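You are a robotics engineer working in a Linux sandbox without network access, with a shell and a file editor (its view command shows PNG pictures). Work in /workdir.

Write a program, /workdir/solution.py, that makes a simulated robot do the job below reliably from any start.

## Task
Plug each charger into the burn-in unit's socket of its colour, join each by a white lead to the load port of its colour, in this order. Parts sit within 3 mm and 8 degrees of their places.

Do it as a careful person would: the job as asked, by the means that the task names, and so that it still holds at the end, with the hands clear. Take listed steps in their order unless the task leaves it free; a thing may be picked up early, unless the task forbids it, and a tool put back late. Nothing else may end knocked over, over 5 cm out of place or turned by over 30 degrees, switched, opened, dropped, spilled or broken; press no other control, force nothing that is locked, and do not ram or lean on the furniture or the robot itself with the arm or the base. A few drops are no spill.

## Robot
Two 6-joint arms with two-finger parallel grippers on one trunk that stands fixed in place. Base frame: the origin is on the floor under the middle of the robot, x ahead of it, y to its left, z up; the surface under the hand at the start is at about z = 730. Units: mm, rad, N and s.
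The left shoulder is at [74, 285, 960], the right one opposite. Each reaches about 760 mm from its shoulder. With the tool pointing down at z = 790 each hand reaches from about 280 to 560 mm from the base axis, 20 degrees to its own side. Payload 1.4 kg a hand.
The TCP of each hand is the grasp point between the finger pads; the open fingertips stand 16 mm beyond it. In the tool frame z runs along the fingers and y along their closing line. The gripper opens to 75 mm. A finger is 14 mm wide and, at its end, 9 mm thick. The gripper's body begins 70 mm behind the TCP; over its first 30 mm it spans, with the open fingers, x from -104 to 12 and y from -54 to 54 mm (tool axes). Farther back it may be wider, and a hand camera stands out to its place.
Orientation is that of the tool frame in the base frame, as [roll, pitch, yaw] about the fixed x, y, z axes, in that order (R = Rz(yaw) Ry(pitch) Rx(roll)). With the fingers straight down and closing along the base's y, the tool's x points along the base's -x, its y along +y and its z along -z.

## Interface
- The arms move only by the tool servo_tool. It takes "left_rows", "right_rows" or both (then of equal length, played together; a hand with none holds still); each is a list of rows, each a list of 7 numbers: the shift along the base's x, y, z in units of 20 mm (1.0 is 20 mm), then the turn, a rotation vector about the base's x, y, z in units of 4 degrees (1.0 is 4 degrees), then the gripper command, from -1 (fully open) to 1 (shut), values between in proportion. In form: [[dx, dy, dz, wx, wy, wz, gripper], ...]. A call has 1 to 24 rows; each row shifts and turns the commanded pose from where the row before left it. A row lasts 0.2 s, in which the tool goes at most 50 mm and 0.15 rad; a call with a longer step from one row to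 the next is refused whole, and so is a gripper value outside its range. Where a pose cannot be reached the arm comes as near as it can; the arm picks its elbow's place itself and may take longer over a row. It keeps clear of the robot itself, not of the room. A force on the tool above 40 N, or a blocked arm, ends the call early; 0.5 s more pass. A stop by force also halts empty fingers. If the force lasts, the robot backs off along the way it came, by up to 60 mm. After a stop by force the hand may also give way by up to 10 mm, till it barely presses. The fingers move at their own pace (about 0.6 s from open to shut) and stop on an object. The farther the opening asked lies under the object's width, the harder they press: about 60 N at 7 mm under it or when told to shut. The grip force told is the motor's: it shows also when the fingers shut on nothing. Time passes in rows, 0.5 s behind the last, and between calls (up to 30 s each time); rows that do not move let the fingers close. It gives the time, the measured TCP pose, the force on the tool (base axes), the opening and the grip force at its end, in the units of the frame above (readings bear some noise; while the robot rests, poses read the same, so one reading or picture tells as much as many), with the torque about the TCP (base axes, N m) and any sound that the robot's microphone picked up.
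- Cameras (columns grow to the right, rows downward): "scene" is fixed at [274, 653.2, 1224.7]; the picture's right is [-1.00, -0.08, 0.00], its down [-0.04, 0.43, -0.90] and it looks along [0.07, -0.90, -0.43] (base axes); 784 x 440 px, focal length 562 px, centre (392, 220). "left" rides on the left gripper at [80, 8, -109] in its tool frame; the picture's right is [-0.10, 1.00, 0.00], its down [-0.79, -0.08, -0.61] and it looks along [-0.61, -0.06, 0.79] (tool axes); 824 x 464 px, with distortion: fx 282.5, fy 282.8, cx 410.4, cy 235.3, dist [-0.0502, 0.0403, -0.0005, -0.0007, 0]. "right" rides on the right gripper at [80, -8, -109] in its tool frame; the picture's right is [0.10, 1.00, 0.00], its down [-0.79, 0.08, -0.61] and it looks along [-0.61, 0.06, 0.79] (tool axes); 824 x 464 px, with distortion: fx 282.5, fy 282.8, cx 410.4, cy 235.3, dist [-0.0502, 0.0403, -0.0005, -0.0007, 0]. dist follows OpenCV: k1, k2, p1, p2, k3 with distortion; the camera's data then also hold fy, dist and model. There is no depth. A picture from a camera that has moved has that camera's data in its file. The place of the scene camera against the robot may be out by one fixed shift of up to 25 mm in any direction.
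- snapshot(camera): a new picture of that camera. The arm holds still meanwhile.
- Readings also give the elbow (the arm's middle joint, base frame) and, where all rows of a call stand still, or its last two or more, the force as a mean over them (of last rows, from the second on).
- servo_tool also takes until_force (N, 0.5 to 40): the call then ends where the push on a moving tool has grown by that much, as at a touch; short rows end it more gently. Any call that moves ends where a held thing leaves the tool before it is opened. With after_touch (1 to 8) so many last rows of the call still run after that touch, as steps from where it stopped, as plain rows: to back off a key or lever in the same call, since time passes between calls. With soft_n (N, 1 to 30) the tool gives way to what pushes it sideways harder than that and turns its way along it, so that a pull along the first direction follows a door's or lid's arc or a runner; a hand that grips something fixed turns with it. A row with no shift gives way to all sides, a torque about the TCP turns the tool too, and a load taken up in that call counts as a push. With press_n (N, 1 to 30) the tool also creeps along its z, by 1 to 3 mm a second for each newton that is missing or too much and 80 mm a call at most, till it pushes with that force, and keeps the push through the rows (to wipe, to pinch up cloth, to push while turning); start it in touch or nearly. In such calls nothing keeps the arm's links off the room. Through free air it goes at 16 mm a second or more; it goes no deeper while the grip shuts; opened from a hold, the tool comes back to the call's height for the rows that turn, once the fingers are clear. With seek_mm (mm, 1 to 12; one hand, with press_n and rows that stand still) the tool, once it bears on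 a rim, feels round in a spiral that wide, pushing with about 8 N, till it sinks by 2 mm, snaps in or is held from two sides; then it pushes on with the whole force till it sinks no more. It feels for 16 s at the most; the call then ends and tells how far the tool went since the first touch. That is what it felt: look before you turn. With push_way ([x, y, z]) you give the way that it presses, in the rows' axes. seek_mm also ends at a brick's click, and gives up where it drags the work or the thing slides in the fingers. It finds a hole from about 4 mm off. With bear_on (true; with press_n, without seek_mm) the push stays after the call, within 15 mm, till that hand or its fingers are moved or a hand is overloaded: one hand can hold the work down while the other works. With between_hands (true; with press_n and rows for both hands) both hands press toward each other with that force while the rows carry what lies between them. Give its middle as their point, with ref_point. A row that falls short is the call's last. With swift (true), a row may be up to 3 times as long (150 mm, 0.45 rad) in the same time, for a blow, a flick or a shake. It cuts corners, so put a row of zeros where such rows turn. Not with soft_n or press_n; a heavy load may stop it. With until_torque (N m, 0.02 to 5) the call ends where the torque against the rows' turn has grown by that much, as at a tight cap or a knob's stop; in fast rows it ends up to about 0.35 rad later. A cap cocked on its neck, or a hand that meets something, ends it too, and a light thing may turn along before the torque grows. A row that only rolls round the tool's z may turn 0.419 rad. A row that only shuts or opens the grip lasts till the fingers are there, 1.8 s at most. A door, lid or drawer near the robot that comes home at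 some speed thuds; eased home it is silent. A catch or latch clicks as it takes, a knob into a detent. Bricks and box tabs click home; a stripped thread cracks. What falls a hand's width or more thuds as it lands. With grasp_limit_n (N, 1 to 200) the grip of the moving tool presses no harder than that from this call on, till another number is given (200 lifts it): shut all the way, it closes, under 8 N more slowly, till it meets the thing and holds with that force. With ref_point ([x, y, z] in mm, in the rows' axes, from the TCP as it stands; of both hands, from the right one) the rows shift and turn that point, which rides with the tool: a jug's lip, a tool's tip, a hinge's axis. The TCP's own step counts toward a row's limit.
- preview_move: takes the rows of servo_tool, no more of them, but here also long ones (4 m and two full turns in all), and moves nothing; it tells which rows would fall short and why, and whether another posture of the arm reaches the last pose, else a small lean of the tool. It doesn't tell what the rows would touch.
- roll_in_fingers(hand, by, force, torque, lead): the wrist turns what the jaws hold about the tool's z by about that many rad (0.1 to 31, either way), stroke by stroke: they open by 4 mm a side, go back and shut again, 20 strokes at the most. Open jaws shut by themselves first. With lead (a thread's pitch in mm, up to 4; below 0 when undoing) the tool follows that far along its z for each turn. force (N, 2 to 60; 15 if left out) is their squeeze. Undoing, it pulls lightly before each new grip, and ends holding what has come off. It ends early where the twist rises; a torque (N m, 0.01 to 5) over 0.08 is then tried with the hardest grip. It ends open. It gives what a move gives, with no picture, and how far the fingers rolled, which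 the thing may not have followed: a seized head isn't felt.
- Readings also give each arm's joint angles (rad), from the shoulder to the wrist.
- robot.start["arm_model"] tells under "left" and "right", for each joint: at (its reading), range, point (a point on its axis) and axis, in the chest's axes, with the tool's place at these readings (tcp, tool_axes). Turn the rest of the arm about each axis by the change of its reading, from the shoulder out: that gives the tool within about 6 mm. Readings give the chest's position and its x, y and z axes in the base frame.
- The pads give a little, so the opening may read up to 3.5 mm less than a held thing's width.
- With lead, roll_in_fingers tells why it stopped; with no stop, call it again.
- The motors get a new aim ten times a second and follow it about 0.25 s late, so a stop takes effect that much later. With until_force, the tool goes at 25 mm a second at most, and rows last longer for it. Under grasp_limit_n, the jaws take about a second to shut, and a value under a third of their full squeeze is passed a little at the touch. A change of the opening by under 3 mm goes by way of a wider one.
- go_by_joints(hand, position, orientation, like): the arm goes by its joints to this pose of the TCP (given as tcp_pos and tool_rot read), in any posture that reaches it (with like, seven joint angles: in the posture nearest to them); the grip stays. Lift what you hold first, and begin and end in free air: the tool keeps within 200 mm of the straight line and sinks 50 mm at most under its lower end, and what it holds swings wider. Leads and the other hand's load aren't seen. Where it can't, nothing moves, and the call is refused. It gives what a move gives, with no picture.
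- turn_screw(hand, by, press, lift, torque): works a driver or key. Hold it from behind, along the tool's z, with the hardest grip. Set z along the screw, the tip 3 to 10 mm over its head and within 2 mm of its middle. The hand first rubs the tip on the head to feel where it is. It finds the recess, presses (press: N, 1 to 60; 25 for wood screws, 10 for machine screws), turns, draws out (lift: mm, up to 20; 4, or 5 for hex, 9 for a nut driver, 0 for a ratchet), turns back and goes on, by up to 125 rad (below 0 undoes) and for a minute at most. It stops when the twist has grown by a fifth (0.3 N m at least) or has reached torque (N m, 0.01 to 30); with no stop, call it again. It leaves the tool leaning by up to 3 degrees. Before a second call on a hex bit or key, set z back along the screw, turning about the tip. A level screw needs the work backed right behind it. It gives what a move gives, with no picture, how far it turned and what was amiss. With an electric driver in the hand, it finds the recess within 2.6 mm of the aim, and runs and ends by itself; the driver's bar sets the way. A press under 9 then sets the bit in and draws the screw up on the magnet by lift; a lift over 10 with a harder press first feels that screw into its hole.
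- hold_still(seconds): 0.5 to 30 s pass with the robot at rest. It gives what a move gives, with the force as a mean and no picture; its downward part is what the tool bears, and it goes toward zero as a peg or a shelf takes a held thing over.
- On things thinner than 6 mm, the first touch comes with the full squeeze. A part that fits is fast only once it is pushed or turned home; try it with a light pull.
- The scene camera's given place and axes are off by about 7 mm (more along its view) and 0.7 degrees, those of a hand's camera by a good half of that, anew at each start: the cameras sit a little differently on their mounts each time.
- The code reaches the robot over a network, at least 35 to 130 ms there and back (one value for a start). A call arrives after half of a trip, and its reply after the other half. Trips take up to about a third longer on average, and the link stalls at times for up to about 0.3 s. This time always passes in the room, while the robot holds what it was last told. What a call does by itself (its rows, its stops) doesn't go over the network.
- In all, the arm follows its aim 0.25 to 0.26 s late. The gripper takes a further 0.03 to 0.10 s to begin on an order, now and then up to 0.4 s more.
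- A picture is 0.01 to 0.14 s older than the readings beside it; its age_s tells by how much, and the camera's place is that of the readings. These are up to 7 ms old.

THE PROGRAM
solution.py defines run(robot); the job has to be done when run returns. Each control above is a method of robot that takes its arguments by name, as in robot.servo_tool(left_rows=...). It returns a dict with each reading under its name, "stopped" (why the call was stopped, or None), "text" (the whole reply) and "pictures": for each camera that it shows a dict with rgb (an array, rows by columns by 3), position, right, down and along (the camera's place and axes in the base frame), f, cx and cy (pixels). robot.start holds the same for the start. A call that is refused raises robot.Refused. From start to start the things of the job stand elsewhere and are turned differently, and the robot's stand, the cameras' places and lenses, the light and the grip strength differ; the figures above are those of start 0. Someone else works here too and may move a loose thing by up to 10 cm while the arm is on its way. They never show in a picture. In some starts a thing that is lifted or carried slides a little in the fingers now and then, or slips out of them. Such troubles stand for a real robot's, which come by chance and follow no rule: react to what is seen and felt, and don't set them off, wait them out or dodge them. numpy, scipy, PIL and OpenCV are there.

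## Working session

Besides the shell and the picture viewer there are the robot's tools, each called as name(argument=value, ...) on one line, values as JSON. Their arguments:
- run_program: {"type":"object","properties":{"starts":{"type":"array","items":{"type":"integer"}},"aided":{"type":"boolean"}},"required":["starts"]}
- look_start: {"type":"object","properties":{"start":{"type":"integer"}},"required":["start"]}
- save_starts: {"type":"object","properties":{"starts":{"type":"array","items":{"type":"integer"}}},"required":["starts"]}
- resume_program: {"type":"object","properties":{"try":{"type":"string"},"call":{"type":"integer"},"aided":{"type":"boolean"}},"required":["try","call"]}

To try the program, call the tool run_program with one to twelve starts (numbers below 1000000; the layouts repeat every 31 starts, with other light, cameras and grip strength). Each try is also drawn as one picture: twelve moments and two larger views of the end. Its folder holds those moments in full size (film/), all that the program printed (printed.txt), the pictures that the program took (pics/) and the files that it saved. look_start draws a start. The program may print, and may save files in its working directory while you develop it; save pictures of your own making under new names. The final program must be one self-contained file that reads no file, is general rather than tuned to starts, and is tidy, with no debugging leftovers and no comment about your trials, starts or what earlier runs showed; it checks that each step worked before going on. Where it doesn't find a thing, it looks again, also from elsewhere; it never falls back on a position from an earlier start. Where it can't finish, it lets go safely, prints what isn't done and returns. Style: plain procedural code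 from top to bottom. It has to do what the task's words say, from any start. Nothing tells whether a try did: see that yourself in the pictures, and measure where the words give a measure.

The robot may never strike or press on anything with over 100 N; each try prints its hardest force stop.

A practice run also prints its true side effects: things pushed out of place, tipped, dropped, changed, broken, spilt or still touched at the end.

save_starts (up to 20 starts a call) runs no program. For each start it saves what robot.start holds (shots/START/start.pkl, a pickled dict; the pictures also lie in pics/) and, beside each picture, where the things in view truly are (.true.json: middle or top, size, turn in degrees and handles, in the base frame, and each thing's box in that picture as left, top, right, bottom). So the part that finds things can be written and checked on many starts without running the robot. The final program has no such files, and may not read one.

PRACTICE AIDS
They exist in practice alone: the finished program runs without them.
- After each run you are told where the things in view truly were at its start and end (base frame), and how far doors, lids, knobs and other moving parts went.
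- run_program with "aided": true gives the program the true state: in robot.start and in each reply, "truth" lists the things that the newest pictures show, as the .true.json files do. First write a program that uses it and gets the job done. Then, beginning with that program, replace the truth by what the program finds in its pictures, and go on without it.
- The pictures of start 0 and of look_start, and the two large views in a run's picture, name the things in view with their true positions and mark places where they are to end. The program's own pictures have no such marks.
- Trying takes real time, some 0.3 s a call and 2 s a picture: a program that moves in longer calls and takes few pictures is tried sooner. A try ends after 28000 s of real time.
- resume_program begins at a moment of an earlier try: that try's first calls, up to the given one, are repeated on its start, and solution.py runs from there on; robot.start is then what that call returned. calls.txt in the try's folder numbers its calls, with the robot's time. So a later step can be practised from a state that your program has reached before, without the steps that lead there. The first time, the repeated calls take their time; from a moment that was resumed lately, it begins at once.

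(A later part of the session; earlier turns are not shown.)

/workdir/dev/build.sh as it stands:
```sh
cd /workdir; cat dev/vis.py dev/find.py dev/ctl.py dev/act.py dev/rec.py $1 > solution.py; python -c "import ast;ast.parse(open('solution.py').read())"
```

```bash
cd /workdir; cat dev/act.py; cat dev/rec.py; cat dev/dv.py
```

```text
# ---------------------------------------------------------------- handling parts

GRASPS = {"charger": tool_pose((-34, 0, 9), 40), "wide": tool_pose((-22.5, 0, 12.9), 40), "narrow": tool_pose((-27, 0, 12.8), 45)}
WAITING = {"charger": (-30, 0, 17), "wide": (-60, 0, 2), "narrow": (-45, 0, 17)}
FINGER_ROOM = 12.0


def hand_points(opening):
    """Points on the fingers and round the camera, in the tool's frame."""
    t = np.linspace(0, 1, 30)[:, None]
    lines = [np.add(tip, t * np.array(way)) + (0, opening / 2, 0) for tip, way in (
        ((-6.5, 0, 17), (-97, 0, -72)), ((-6.5, 3, 17), (-97, 22, -72)), ((6.5, 0, 16), (5, 0, -86)), ((6.5, 3, 16), (5, 22, -86)))]
    camera = [(80 + x, y, -109 + z) for x in (-14, 14) for y in (0, 12, 24) for z in (-14, 14)]
    half = np.vstack(lines + [camera])
    return np.vstack([half, half * (1, -1, 1)])


def overlap(table, thing, grasp):
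    """How many points of the hand would be inside other things at this grasp."""
    points = apply(thing["pose"] @ grasp, hand_points(SIZES[thing["kind"]][0] + FINGER_ROOM))
    heights = on_map(height_map(table, thing), points)
    return np.sum((heights > 0) & (points[:, 2] < heights + 2))


def holds(arm):
    return arm["opening"] > 2


def pick(arm, thing, grasp):
    """Take a lying thing and lift it; gives it with its pose in the hand, or None with the hand empty."""
    outline, place = outline_of(thing, "off mat"), thing["pose"]
    set_opening(arm, SIZES[thing["kind"]][0] + FINGER_ROOM, wait=False)
    go(arm, raised(place @ grasp, 110), raised(place @ grasp, 65))
    lead = np.zeros(3)
    for k, height in enumerate((None, 28, 0, 0, 0, 0, 0)):
        if height is not None and not go(arm, raised(place @ pose(lead) @ grasp, height), step=10):
            return None
        pic = look(arm)
        expected = inv(pic["camera"]) @ place
        doubt = 0.7 if pic["fixed"] else 8
        spread = (15, 15, doubt, 0.5, 0.5, 10) if k == 0 else (2, 2, doubt if height else 2, 0.5, 0.5, 3)
        T, share = fit(pic, outline, slide_onto(pic, outline, expected, 5 if k == 0 else 1.5), expected, spread, (4, 3, 2, 1.5))
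        P_(arm["robot"].n, " pick", height, pic["note"], "q%.2f" % share, six(pic["camera"] @ T)[[0, 1, 2, 5]], "off", six(inv(pic["camera"] @ T) @ in_unit(arm) @ inv(grasp)), truth_near(arm, place))  #D
        if share > 0.45:
            place = pose((pic["camera"] @ T)[:3, 3], (0, 0, heading_of(pic["camera"] @ T)))
        elif height != 0:
            return None
        off = six(inv(place) @ in_unit(arm) @ inv(grasp))[:3]
        if height == 0:
            if np.all(np.abs(off) < (1.5, 3.5, 1.2)):
                break
            lead = np.clip(lead - 0.6 * off, -3, 3)
    if np.any(np.abs(off) > (4, 5, 4)):
        return None
    held = six(grasp @ inv(in_unit(arm)) @ place)
    set_opening(arm, 0)
    go(arm, raised(in_unit(arm), 30), step=10)
    P_("  gripped", arm["opening"], held)  #D
    return dict(thing, held=inv(grasp) @ pose((held[0], 0, held[2]), (0, held[4], 0))) if holds(arm) else None


def see_in_hand(arm, part, pic):
    """Measure how the part sits in the fingers; False if it can't be made out."""
    outline, expected = outline_of(part), inv(arm["mount"]) @ part["held"]
    T, share = fit(pic, outline, expected, expected, (0.5, 0.5, 1, 0.3, 1, 0.3), (3, 2, 1.5))
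    if share < 0.75:
        starts = [expected @ pose((x, 0, z), (0, pitch, 0)) for x in (-6, 0, 6) for z in range(-6, 7, 2) for pitch in (-12, 0, 12)]
        slid = max((fit(pic, outline, start, expected, (5, 0.5, 5, 0.3, 10, 0.3), (4, 3, 2, 1.5)) for start in starts), key=lambda r: r[1])
        P_("  search %.2f %.2f" % (share, slid[1]), six(inv(expected) @ slid[0]))  #D
        if slid[1] > share + 0.2:
            T, share = slid
    part["held"] = arm["mount"] @ T
    P_(arm["robot"].n, " in hand q%.2f" % share, pic["note"], six(GRASPS[part["kind"]] @ part["held"]), arm["opening"], truth_near(arm, pic["camera"] @ T))  #D
    return share > 0.4


def tip_of(part):
    return part["held"] @ pose((TIPS[part["kind"]], 0, 0))


def tip_offset(arm, part, seat):
    """Where a new picture shows the part's tip: its depth in the socket and how far aside and above."""
    pic = look(arm)
    e = six(inv(seat) @ in_unit(arm) @ tip_of(part))
    E = inv(arm["mount"]) @ part["held"]; T, q = fit(pic, outline_of(part), E, E, (0.5, 0.5, 1, 0.3, 1, 0.3), (3, 2, 1.5))  #D
    P_(arm["robot"].n, "  tip", pic["note"], e, "q%.2f" % q, six(inv(E) @ T)[[0, 1, 2, 4, 5]], "F", arm["force"], truth_near(arm, seat), arm["heard"])  #D
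    return e[:3]


def pressing(arm, part, goal, shift, force=0):
    """The command that puts the tool a shift (in the unit's axes) from a goal and pushes the part ahead with a force."""
    return pose(arm["heading"].T @ shift) @ goal @ wound_up(arm, force * arm["heading"][0], tip_of(part)[:3, 3])


def find_mouth(arm, part, seat, attempt):
    """Peck at a socket, correcting the aim by sight, till the tip enters; gives its depth, or None."""
    side = 7 * np.sign(arm["angles"][0])  # Coming from the same side each time takes up the play of the first joint.
    approach = [((-7, side, 0),), ((-7, side, 0),), ((-7, 0.4 * side, 0),), ((-6, 0, 0),)]
    goal = in_base(arm, seat @ inv(tip_of(part)))
    follow(arm, [pressing(arm, part, goal, *step) for step in [((-16, side, 0),)] + approach + [((-5, 0, 0),)] * 2], step=15)
    goal = pressing(arm, part, arm["aim"], (-1, 0, 0) - tip_offset(arm, part, seat))
    face = 0.0
    for k in range(4):
        touch = [((x, 0, z), force) for x, z, force in (
            (-4, 0, 0), (-2, 0, 0), (0, 0, 0), (0, 0, 1), (0, 0, 2), (0, 1, 3), (0, -1, 4), (0, 0, 4), (0.5, 0, 6), (1, 0, 8))]
        follow(arm, [pressing(arm, part, goal, *step) for step in [((-5, 0, 0),)] + approach + touch])
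        if not holds(arm):
            return None
        offset = tip_offset(arm, part, seat)
        if offset[0] > face + 2:
            return offset[0]
        face = min(face, offset[0])
        turn = 2.4 * (4 * attempt + k)
        wanted = np.array([0.4 * np.cos(turn), 0.7 * np.sin(turn)]) * min(attempt + 0.7 * (k > 1), 2)
        goal = pressing(arm, part, goal, np.r_[0, wanted - offset[1:]] * 0.8)
    return None


def push_home(arm, part, seat, depth):
    """Push an entered part on, a little harder at each step, then ease off; True if it went all the way."""
    full, force, arm["heard"] = TIPS[part["kind"]], 8, ""
    for _ in range(10):
        goal, ahead, force = in_base(arm, seat @ inv(tip_of(part))), min(depth + 2, full + 0.5), min(force + 3, 20)
        follow(arm, [pressing(arm, part, goal, *step) for step in (
            ((depth, 0, 0), force - 2), ((ahead, 0, 1), force - 1), ((ahead, 0, -1), force), ((ahead, 0, 0), force))])
        before, depth = depth, tip_offset(arm, part, seat)[0]
        if depth - before < 0.4 and ("snap" in arm["heard"] or force == 20) or not holds(arm):
            break
        if depth - before > 2:
            force -= 3
    goal = in_base(arm, seat @ inv(tip_of(part)))
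    follow(arm, [pressing(arm, part, goal, (depth, 0, 0), force * share) for share in (0.75, 0.5, 0.25, 0, 0)])
    return "snap" in arm["heard"] or depth > full - 1.5


def draw_back(arm, part, seat):
    """Draw a part straight back till its tip is clear of the socket."""
    tip = inv(seat) @ in_unit(arm) @ tip_of(part)
    go(arm, pose((min(-8 - tip[0, 3], 0), 0, 0)) @ in_unit(arm), step=4)


def insert(arm, part, seat):
    """Bring a held part to its seat and push it home; False if that didn't come off."""
    kind = part["kind"]
    if abs(arm["opening"] + 1.3 - SIZES[kind][0]) > 1.8:
        return False
    waiting = seat @ pose(WAITING[kind]) @ inv(tip_of(part))
    here = in_unit(arm)
    go(arm, raised(here, max(0, 62 - here[2, 3])), raised(waiting, 62 - waiting[2, 3]), step=20)
    for attempt in range(5):
        go(arm, seat @ pose(WAITING[kind]) @ inv(tip_of(part)), step=15)
        pic = look(arm)
        if not (holds(arm) and pic["fixed"] and see_in_hand(arm, part, pic)):
            return False
        x, _, z, _, pitch, _ = six(GRASPS[kind] @ part["held"])
        if not (-3 < x < 7 and abs(z) < 5 and abs(pitch) < 6):
            return False
        depth = find_mouth(arm, part, seat, attempt)
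        if depth is not None and push_home(arm, part, seat, depth):
            return True
        draw_back(arm, part, seat)
    return False


def let_go(arm, kind):
    set_opening(arm, SIZES[kind][0] + FINGER_ROOM)
    here = in_unit(arm)
    back = -20 * unit_length(here[:3, 1] @ pose(turn=(0, 0, 90))[:3, :3])
    go(arm, pose(back * (1, 1, 0) + (0, 0, 35)) @ here, step=10)


def is_seated(pic, part):
    """Whether a picture shows a part at its seat."""
    outline, expected = outline_of(part), inv(pic["camera"]) @ part["pose"]
    T, share = fit(pic, outline, expected, expected, (4, 1, 0.5, 1, 2, 2), (5, 4, 3, 2, 1.5))
    off = six(inv(expected) @ T)
    P_("  seated?", part["kind"], pic["note"], "q%.2f" % share, off)  #D
    return share > 0.35 and np.linalg.norm(off[:3]) < 3


def lay_down(arm, part, place):
    """Set a held part down at a lying pose and let go."""
    here, goal = in_unit(arm), place @ inv(part["held"])
    go(arm, raised(here, max(0, 62 - here[2, 3])), raised(goal, 62 - goal[2, 3]), step=20)
    look(arm)
    if holds(arm):
        go(arm, raised(goal, 12), raised(goal, 1), step=8)
    let_go(arm, part["kind"])


def other_grasps(kind):
    """Ways to take a thing that is only to be moved: more upright, from its far end, or a plug by its sleeve."""
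    return [pose((along, 0, 0), (0, 0, flip)) @ tool_pose((-16 * np.sin(np.radians(tilt)), 0, 19.3 - SIZES[kind][1] / 2), tilt)
            for along in ((-20,) if kind == "charger" else (-13, -33)) for flip in (0, 180) for tilt in (20, 0, 40)]


def set_aside(arms, table, thing, places):
    """Move a lying thing to one of some free places, turned toward the unit; False if no hand can."""
    kind, heading = thing["kind"], heading_of(thing["pose"])
    for grasp in sorted(other_grasps(kind), key=lambda grasp: overlap(table, thing, grasp)):
        taken = thing["pose"] @ grasp
        way = [raised(taken, 110), taken]
        for arm in (arm for arm in (arms["right"], arms["left"]) if in_reach(arm, *way)):
            for place in (lying(kind, *spot, heading * rest) for rest in (0, 0.5) for spot in places):
                if in_reach(arm, *way, raised(taken, 45), raised(place @ grasp, 45), place @ grasp):
                    P_("SET ASIDE", arm["name"], kind, thing.get("colour"), six(thing["pose"])[[0, 1, 5]], six(place)[[0, 1, 5]], six(grasp), overlap(table, thing, grasp))  #D
                    if arm is arms["left"]:
                        park(arms["right"])
                    part = pick(arm, thing, grasp)
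                    if part:
                        lay_down(arm, part, place)
                    return True
    return False


def plug_in(arms, table, thing, seat, keep_clear, patient):
    """One go at seating a lying thing; True if it sits. One that lies awkwardly is moved to a better place instead."""
    kind, grasp = thing["kind"], GRASPS[thing["kind"]]
    places = free_places(table, kind, (-50 if kind == "charger" else -120, seat[1, 3]), keep_clear)
    taken = thing["pose"] @ grasp
    able = [arm for arm in (arms["right"], arms["left"]) if in_base(arm, seat)[1, 3] * arm["side"] > -50]
    able.sort(key=lambda arm: -in_base(arm, seat)[1, 3] * arm["side"])
    arm = next((arm for arm in able if in_reach(arm, raised(taken, 110), taken)), None)
    P_("PLUG IN", kind, thing.get("colour"), six(thing["pose"])[[0, 1, 5]], "to", seat[1, 3], arm and arm["name"], "overlap", overlap(table, thing, grasp))  #D
    if (arm is None or patient and overlap(table, thing, grasp) > 2) and set_aside(arms, table, thing, places) or arm is None:
        return False
    if arm is arms["left"]:
        park(arms["right"])
    part = pick(arm, thing, grasp)
    if part is None:
        return False
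    if not insert(arm, part, seat):
        if holds(arm):
            lay_down(arm, part, lying(kind, *places[0], 0) if places else thing["pose"])
        return False
    let_go(arm, kind)
    return is_seated(look(arm), dict(thing, pose=seat))

# ---------------------------------------------------------------- the job

def seat_of(kind, y):
    x = -0.8 - CHARGER_LENGTH * (kind == "wide")
    return pose((x, y + LOAD_OFFSET * (kind == "narrow"), PORT_HEIGHT))


def blocks(charger, y):
    """Whether a lying charger is in the way of another that goes into the socket at y."""
    corners = apply(charger["pose"], [(x, side, 0) for x in (0, -CHARGER_LENGTH) for side in (-17, 17)])
    return corners[:, 0].max() > -100 and corners[:, 1].min() < y + 24 and corners[:, 1].max() > y - 24


def plug_chargers(arms, bays, plugged):
    """Plug in the chargers, first moving any that lie before another's socket; gives the colours left over."""
    waiting, misses = dict(bays), dict.fromkeys(bays, 0)
    for _ in range(30):
        if not waiting or min(misses[colour] for colour in waiting) > 5:
            break
        table = survey(arms, waiting, plugged, any(misses[colour] > 1 for colour in waiting))
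        chargers = {thing["colour"]: thing for thing in table["lying"][::-1] if thing["kind"] == "charger"}
        for colour in set(waiting) - set(chargers):
            misses[colour] += 2
        blockers = {colour: [other for other in chargers if other != colour and blocks(chargers[other], waiting[colour])] for colour in chargers}
        clear_of = {colour: [y for other, y in waiting.items() if other != colour] for colour in chargers}
        ready = [colour for colour in chargers if not blockers[colour] and misses[colour] <= 5]
        if ready:
            colour = min(ready, key=misses.get)
            seat = seat_of("charger", waiting[colour])
            if plug_in(arms, table, chargers[colour], seat, clear_of[colour], misses[colour] < 2):
                plugged.append(dict(chargers[colour], pose=seat))
                del waiting[colour]
            else:
                misses[colour] += 1
            continue
        for colour in sorted({other for others in blockers.values() for other in others}, key=lambda c: -waiting[c]):
            places = free_places(table, "charger", (-50, waiting[colour]), clear_of[colour])
            if places and set_aside(arms, table, chargers[colour], places):
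                break
    return list(waiting)


def other_end(table, seat):
    """The lying narrow plug that the cable from a seated wide one runs to, or None."""
    tracks = [cable_tracks(pic, seat) for pic in table["pics"]]
    plugs = [thing for thing in table["lying"] if thing["kind"] == "narrow"]
    costs = [min(lead_cost(track, plug["pose"]) for track in tracks) for plug in plugs]
    P_("  costs", np.array(costs))  #D
    return plugs[np.argmin(costs)] if costs and min(costs) < 20 else None


def join_bay(arms, y, colours, plugged):
    """Run a lead from the charger at y to its load port; True if both ends sit."""
    for kind in ("wide", "narrow"):
        seat = seat_of(kind, y)
        for attempt in range(8):
            table = survey(arms, colours, plugged, attempt > 1)
            if kind == "wide":
                plug = min((thing for thing in table["lying"] if thing["kind"] == kind), key=lambda t: t["pose"][1, 3], default=None)
            else:
                plug = other_end(table, seat_of("wide", y))
            if plug and plug_in(arms, table, plug, seat, [], attempt < 2):
                plugged.append(dict(plug, pose=seat))
                break
        else:
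            return False
    return True


def run(robot):
    arms = {name: new_arm(robot, name) for name in ("left", "right")}
    park(arms["right"])
    seen_left = get_bearings(arms["left"])
    park(arms["left"])
    pic = get_bearings(arms["right"])
    if pic is None or seen_left is None:
        print("Not done: the burn-in unit was not found.")
        return
    bays = dict(zip(bay_colours(pic), BAYS))
    plugged = []
    P_(bays)  #D
    loose = plug_chargers(arms, bays, plugged)
    save_state("s1", robot, arms=arms, bays=bays, plugged=plugged)  #D
    unjoined = [colour for colour in list(bays)[::-1] if colour in loose or not join_bay(arms, bays[colour], loose, plugged)]
    for arm in arms.values():
        park(arm)
    for colour in loose:
        print(f"Not done: the {colour} charger is not plugged in.")
    for colour in unjoined:
        print(f"Not done: the {colour} charger is not joined to its load port.")
    if not unjoined:
        print("All five chargers are plugged in and joined to their load ports.")

import pickle, time, os, traceback
np.set_printoptions(precision=1, suppress=True, linewidth=250)
class Rec:
    def __init__(s,robot):
        s.robot=robot; s.start=robot.start; s.Refused=robot.Refused; s.log=[]; s.n=0; s.t=0; s.moved=None; s.last=robot.start
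    def __getattr__(s,name):
        f=getattr(s.robot,name)
        def call(**k):
            r=f(**k); s.n+=1; s.last=r; s.t=r.get('time_s',s.t); s.moved=r if name=='servo_tool' else s.moved
            s.log.append((name,k,{a:(b if a!='pictures' else {c:{x:y for x,y in p.items() if x!='rgb'} for c,p in b.items()}) for a,b in r.items()}))
            if s.n>LIMIT[0]: raise SystemError('call limit')
            return r
        return call
LIMIT=[2500]
def save_state(name,rb,**k):
    arms=k['arms']; k['arms']={h:{x:y for x,y in a.items() if x!='robot'} for h,a in arms.items()}
    pickle.dump(k,open(name+'.pkl','wb')); P_('STATE',name,'call',rb.n)
def load_state(f,rb):
    k=pickle.load(open(f,'rb'))
    for a in k['arms'].values(): a['robot']=rb
    return k
work=run
def run(robot):
    rb=Rec(robot)
    try: work(rb)
    except Exception: P_(traceback.format_exc()); print('EXC')
    finally: pickle.dump((dict(rb.start,pictures=None),rb.log),open('log.pkl','wb')); P_('END',rb.n,rb.t)
LOG=[]
def P_(*a):
    if not LOG: LOG.append(open('out.txt','w'))
    print(*a,file=LOG[0],flush=True)
def note(rb):
    return ' | '.join(l for l in rb.moved['text'].split('\n') if not l.startswith(('left_','right_','chest','right joints','left joints','time_s')))
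NT=[0]
def show(table):
    NT[0]+=1
    pickle.dump(dict(table,pics=[{k:v for k,v in p.items() if k not in('layers','on mat')} for p in table['pics']],clutter=np.uint8(np.minimum(table['clutter'],255))),open('table%02d.pkl'%NT[0],'wb'))
    return '#%d '%NT[0]+' '.join('%s(%d,%d,%d)%d'%(t.get('colour',t['kind'])[:2],*t['pose'][:2,3],heading_of(t['pose']),100*t['share']) for t in sorted(table['lying'],key=lambda t:(t['kind']!='charger',-t['pose'][1,3])))
def truth_near(arm,T):
    ts=[t for t in arm['robot'].last.get('truth',[]) if 'lead' not in t['name']]
    if not ts: return ''
    p=in_base(arm,T@pose((-12,0,0)))[:3,3]; t=min(ts,key=lambda t:np.linalg.norm(t['centre']-p))
    return '%s%s y%s t%s'%(t['name'][:2],[int(v) for v in t['centre']],t.get('yaw',0)+90,t.get('tilt')) if np.linalg.norm(t['centre']-p)<45 else ''
import sys,json,pickle,glob
sys.path.insert(0,'/workdir/dev')
exec(open('/workdir/dev/vis.py').read()); exec(open('/workdir/dev/find.py').read()); exec(open('/workdir/dev/ctl.py').read()); exec(open('/workdir/dev/act.py').read()); P_=print
from montage import montage
np.set_printoptions(precision=2, suppress=True, linewidth=200)
def load(f):
    d=json.load(open(f[:-4]+'.json')); d['rgb']=cv2.imread(f)[:,:,::-1].copy()
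    for k in ('position','right','down','along'): d[k]=np.array(d[k],float)
    add_layers(d); return d
def overlay(pic,items,s=6,pad=14,size=None,gamma=0.8):
    P=[project(pic,apply(T,X)) for T,X in items]
    A=np.vstack(P); A=A[in_picture(pic,A,0)]
    lo=np.maximum(A.min(0)-pad,0).astype(int); hi=(A.max(0)+pad).astype(int)
    im=pic['rgb'][lo[1]:hi[1],lo[0]:hi[0],::-1]
    if size: s=min(size[0]/im.shape[1],size[1]/im.shape[0])
    im=cv2.resize((255*(im/255.)**gamma).astype('u1'),None,fx=s,fy=s,interpolation=cv2.INTER_CUBIC)
    for k,p in enumerate(P):
        for u in p: cv2.circle(im,tuple((((u-lo+0.5)*s-0.5)*16).astype(int).tolist()),16,[(0,0,255),(255,255,0),(0,255,0),(255,0,255)][k%4],-1,cv2.LINE_AA,4)
    return im[::-1,::-1].copy()
import os
def pics_of(run):
    """call number -> picture file"""
    calls=[int(l.split()[0]) for l in open('/workdir/runs/%s/calls.txt'%run) if 'snapshot' in l]
    fs=sorted((f for f in os.listdir('/workdir/runs/%s/pics'%run) if f.endswith('.png') and not f.startswith('000_')),key=lambda f:int(f.split('_')[0]))
    return {c:'/workdir/runs/%s/pics/%s'%(run,f) for c,f in zip(calls[-len(fs):],fs)}
def crop(pic,c,half=(40,35),s=5,marks=(),label='',gamma=0.75):
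    c=np.round(c).astype(int); lo=c-half
    M=np.float32([[s,0,(0.5-lo[0])*s-0.5],[0,s,(0.5-lo[1])*s-0.5]])
    im=cv2.warpAffine((255*(pic['rgb'][:,:,::-1]/255.)**gamma).astype('u1'),M,(2*half[0]*s,2*half[1]*s),flags=cv2.INTER_CUBIC)
    for k,p in enumerate(marks):
        for u in p: cv2.circle(im,tuple((((u-lo+0.5)*s-0.5)*16).astype(int).tolist()),18,[(0,0,255),(255,255,0),(0,255,0),(255,0,255)][k%4],-1,cv2.LINE_AA,4)
    im=im[::-1,::-1].copy(); cv2.putText(im,label,(4,14),0,0.5,(0,255,255),1); return im
```

View /workdir/start0/pics/000_scene.png

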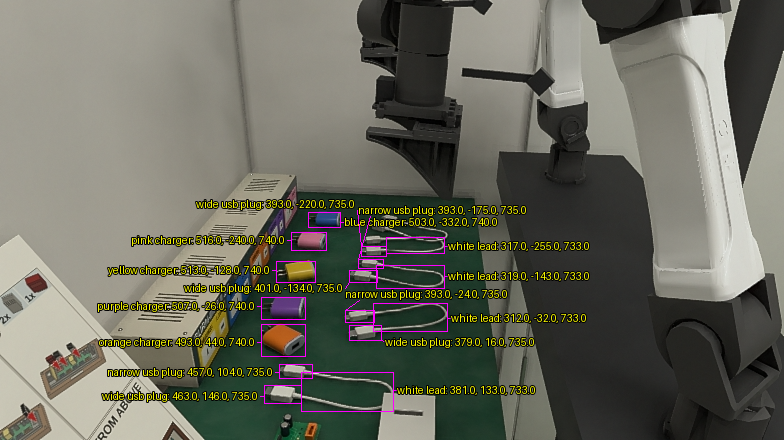

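```bash
cd /workdir; bash dev/build.sh; wc solution.py; ls runs | tail -20; cat dev/t16.py
```

```text
 1066  6876 52036 solution.py
009_start6
010_start0
010_start1
010_start6
011_start0
011_start1
011_start6
012_start0
012_start1
012_start6
013_start10
013_start11
013_start12
013_start2
013_start3
013_start4
013_start5
013_start7
013_start8
013_start9
import sys; sys.path.insert(0,'dev')
exec(open('dev/dv.py').read())
from multiprocessing import Pool
import time
cv2.setNumThreads(1); np.set_printoptions(precision=1)
def one(s):
    V=pickle.load(open('runs/013_start%s/views.pkl'%s,'rb')); st,log=pickle.load(open('runs/013_start%s/log.pkl'%s,'rb'))
    add_layers(V[0]); bays=dict(zip(bay_colours(V[0]),BAYS)); pics=[V[6],V[7],V[8]]
    for p in pics: add_layers(p); mask_hand(p,inv(pose((80,-7,-107),(-30.65,-27.7,81.1))),0)
    t=time.time(); T=read_table(pics,list(HUES),[]); out='%s %s %.0fs '%(s,[b[:2] for b in bays],time.time()-t)
    out+=' '.join('%s(%d,%d,%d)%d'%(t.get('colour',t['kind'])[:2],*t['pose'][:2,3],heading_of(t['pose']),100*t['share']) for t in sorted(T['lying'],key=lambda t:(t['kind']!='charger',-t['pose'][1,3])))
    ch={t['colour']:t for t in T['lying'] if t['kind']=='charger'}
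    out+='\n   '+str({c[:2]:([o[:2] for o in ch if o!=c and blocks(ch[o],bays[c])],[p.tolist() for p in free_places(T,'charger',(-50,bays[c]),[y for o,y in bays.items() if o!=c])[:1]]) for c in ch})
    out+='\n   overlap '+str([int(overlap(T,t,GRASPS[t['kind']])) for t in T['lying']])
    im=np.dstack([T['bare']*80,T['bare']*120,np.minimum(height_map(T,None)*5,255)]).astype('u1')[::-1,::-1].copy()
    return out,im
R=Pool(2).map(one,map(int,sys.argv[1:]))
for o,i in R: print(o)
montage([i for o,i in R],3,'dev/m.png',0.6)
```

run_program(starts=[0,1,6], aided=true)

```text
start 0: the program ran to its end; ended at 2196 s after 1106 calls; force stops 12, the hardest at 47 N; side effects: none; picture: runs/014_start0/film.png
truly, at the start (base frame, mm): yellow charger middle [513.0, -128.0, 740.0], turned -67.0 degrees; blue charger middle [503.0, -332.0, 740.0], turned -87.0 degrees; orange charger middle [493.0, 44.0, 740.0], turned -122.0 degrees; purple charger middle [507.0, -26.0, 740.0], turned -87.0 degrees; pink charger middle [516.0, -240.0, 740.0], turned -94.0 degrees; white lead middle [381.0, 133.0, 733.0]; wide usb plug middle [463.0, 146.0, 735.0], turned -96.0 degrees; narrow usb plug middle [457.0, 104.0, 735.0], turned -96.0 degrees; white lead middle [312.0, -32.0, 733.0]; wide usb plug middle [379.0, 16.0, 735.0], turned -69.0 degrees; narrow usb plug middle [393.0, -24.0, 735.0], turned -69.0 degrees; white lead middle [319.0, -143.0, 733.0]; wide usb plug middle [401.0, -134.0, 735.0], turned -99.0 degrees; narrow usb plug middle [393.0, -175.0, 735.0], turned -99.0 degrees; white lead middle [317.0, -255.0, 733.0]; wide usb plug middle [393.0, -220.0, 735.0], turned -81.0 degrees
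truly, at the end (base frame, mm): yellow charger middle [556.0, 96.0, 757.0], turned -90.0 degrees; blue charger middle [556.0, -8.0, 757.0], turned -90.0 degrees; orange charger middle [488.0, -78.0, 740.0], turned -150.0 degrees; purple charger middle [505.0, -206.0, 740.0], turned -90.0 degrees; pink charger middle [521.0, -261.0, 740.0], turned -90.0 degrees; white lead middle [381.0, 133.0, 733.0]; wide usb plug middle [463.0, 146.0, 735.0], turned -96.0 degrees; narrow usb plug middle [457.0, 104.0, 735.0], turned -96.0 degrees; white lead middle [312.0, -23.0, 732.0]; wide usb plug middle [381.0, 29.0, 735.0], turned -72.0 degrees; narrow usb plug middle [392.0, -23.0, 735.0], turned -71.0 degrees; white lead middle [358.0, -4.0, 737.0]; wide usb plug middle [444.0, 33.0, 735.0], turned -68.0 degrees; narrow usb plug middle [401.0, -80.0, 736.0], turned -153.0 degrees; white lead middle [346.0, 69.0, 740.0]; wide usb plug middle [412.0, 87.0, 743.0], turned 100.0 degrees
Not done: the orange charger is not plugged in.
Not done: the purple charger is not plugged in.
Not done: the pink charger is not plugged in.
Not done: the pink charger is not joined to its load port.
Not done: the purple charger is not joined to its load port.
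Not done: the orange charger is not joined to its load port.
Not done: the blue charger is not joined to its load port.
Not done: the yellow charger is not joined to its load port.

start 1: the program ran to its end; ended at 2379 s after 1289 calls; force stops 23, the hardest at 62 N; side effects: none; picture: runs/014_start1/film.png
truly, at the start (base frame, mm): yellow charger middle [433.0, -155.0, 740.0], turned -87.0 degrees; blue charger middle [458.0, -397.0, 740.0], turned -89.0 degrees; orange charger middle [464.0, 29.0, 740.0], turned -109.0 degrees; purple charger middle [455.0, -90.0, 740.0], turned -78.0 degrees; pink charger middle [459.0, -292.0, 740.0], turned -114.0 degrees; white lead middle [278.0, 44.0, 733.0]; wide usb plug middle [342.0, 96.0, 735.0], turned -66.0 degrees; narrow usb plug middle [358.0, 57.0, 735.0], turned -66.0 degrees; white lead middle [290.0, -66.0, 733.0]; wide usb plug middle [372.0, -74.0, 735.0], turned -111.0 degrees; narrow usb plug middle [355.0, -113.0, 735.0], turned -111.0 degrees; white lead middle [238.0, -194.0, 733.0]; wide usb plug middle [315.0, -165.0, 735.0], turned -85.0 degrees; narrow usb plug middle [317.0, -207.0, 735.0], turned -85.0 degrees; white lead middle [276.0, -251.0, 733.0]; wide usb plug middle [358.0, -248.0, 735.0], turned -103.0 degrees
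truly, at the end (base frame, mm): yellow charger middle [415.0, 106.0, 740.0], turned -90.0 degrees; blue charger middle [506.0, -58.0, 757.0], turned -90.0 degrees; orange charger middle [506.0, -162.0, 757.0], turned -90.0 degrees; purple charger middle [505.0, -266.0, 757.0], turned -90.0 degrees; pink charger middle [506.0, -370.0, 758.0], turned -90.0 degrees; white lead middle [278.0, 44.0, 733.0]; wide usb plug middle [342.0, 96.0, 735.0], turned -66.0 degrees; narrow usb plug middle [358.0, 57.0, 735.0], turned -66.0 degrees; white lead middle [290.0, -66.0, 732.0]; wide usb plug middle [372.0, -74.0, 735.0], turned -111.0 degrees; narrow usb plug middle [355.0, -113.0, 735.0], turned -111.0 degrees; white lead middle [298.0, -89.0, 734.0]; wide usb plug middle [385.0, -37.0, 736.0], turned -83.0 degrees; narrow usb plug middle [335.0, -192.0, 735.0], turned -152.0 degrees; white lead middle [410.0, -201.0, 746.0]; wide usb plug middle [462.0, -162.0, 756.0], turned -90.0 degrees
Not done: the yellow charger is not plugged in.
Not done: the pink charger is not joined to its load port.
Not done: the purple charger is not joined to its load port.
Not done: the blue charger is not joined to its load port.
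Not done: the yellow charger is not joined to its load port.

start 6: the program ran to its end; ended at 1720 s after 1008 calls; force stops 2, the hardest at 48 N; side effects: none; picture: runs/014_start6/film.png
truly, at the start (base frame, mm): yellow charger middle [502.0, -122.0, 740.0], turned -74.0 degrees; blue charger middle [500.0, -338.0, 740.0], turned -110.0 degrees; orange charger middle [489.0, 42.0, 740.0], turned -68.0 degrees; purple charger middle [500.0, -46.0, 740.0], turned -71.0 degrees; pink charger middle [517.0, -244.0, 740.0], turned -90.0 degrees; white lead middle [363.0, 111.0, 733.0]; wide usb plug middle [438.0, 144.0, 735.0], turned -82.0 degrees; narrow usb plug middle [443.0, 102.0, 735.0], turned -82.0 degrees; white lead middle [327.0, -19.0, 733.0]; wide usb plug middle [405.0, 8.0, 735.0], turned -86.0 degrees; narrow usb plug middle [407.0, -34.0, 735.0], turned -86.0 degrees; white lead middle [316.0, -128.0, 733.0]; wide usb plug middle [398.0, -123.0, 735.0], turned -102.0 degrees; narrow usb plug middle [388.0, -164.0, 735.0], turned -102.0 degrees; white lead middle [338.0, -255.0, 733.0]; wide usb plug middle [416.0, -229.0, 735.0], turned -87.0 degrees
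truly, at the end (base frame, mm): yellow charger middle [556.0, 96.0, 758.0], turned -90.0 degrees; blue charger middle [556.0, -8.0, 757.0], turned -90.0 degrees; orange charger middle [556.0, -112.0, 757.0], turned -90.0 degrees; purple charger middle [555.0, -216.0, 757.0], turned -90.0 degrees; pink charger middle [556.0, -320.0, 757.0], turned -90.0 degrees; white lead middle [365.0, 110.0, 733.0]; wide usb plug middle [438.0, 147.0, 735.0], turned -77.0 degrees; narrow usb plug middle [440.0, 124.0, 736.0], turned -61.0 degrees; white lead middle [354.0, 28.0, 733.0]; wide usb plug middle [439.0, 47.0, 735.0], turned -92.0 degrees; narrow usb plug middle [419.0, -29.0, 735.0], turned -120.0 degrees; white lead middle [459.0, -151.0, 746.0]; wide usb plug middle [511.0, -111.0, 758.0], turned -91.0 degrees; narrow usb plug middle [554.0, -161.0, 758.0], turned -88.0 degrees; white lead middle [460.0, -256.0, 750.0]; wide usb plug middle [512.0, -216.0, 758.0], turned -90.0 degrees
Not done: the blue charger is not joined to its load port.
Not done: the yellow charger is not joined to its load port.
```

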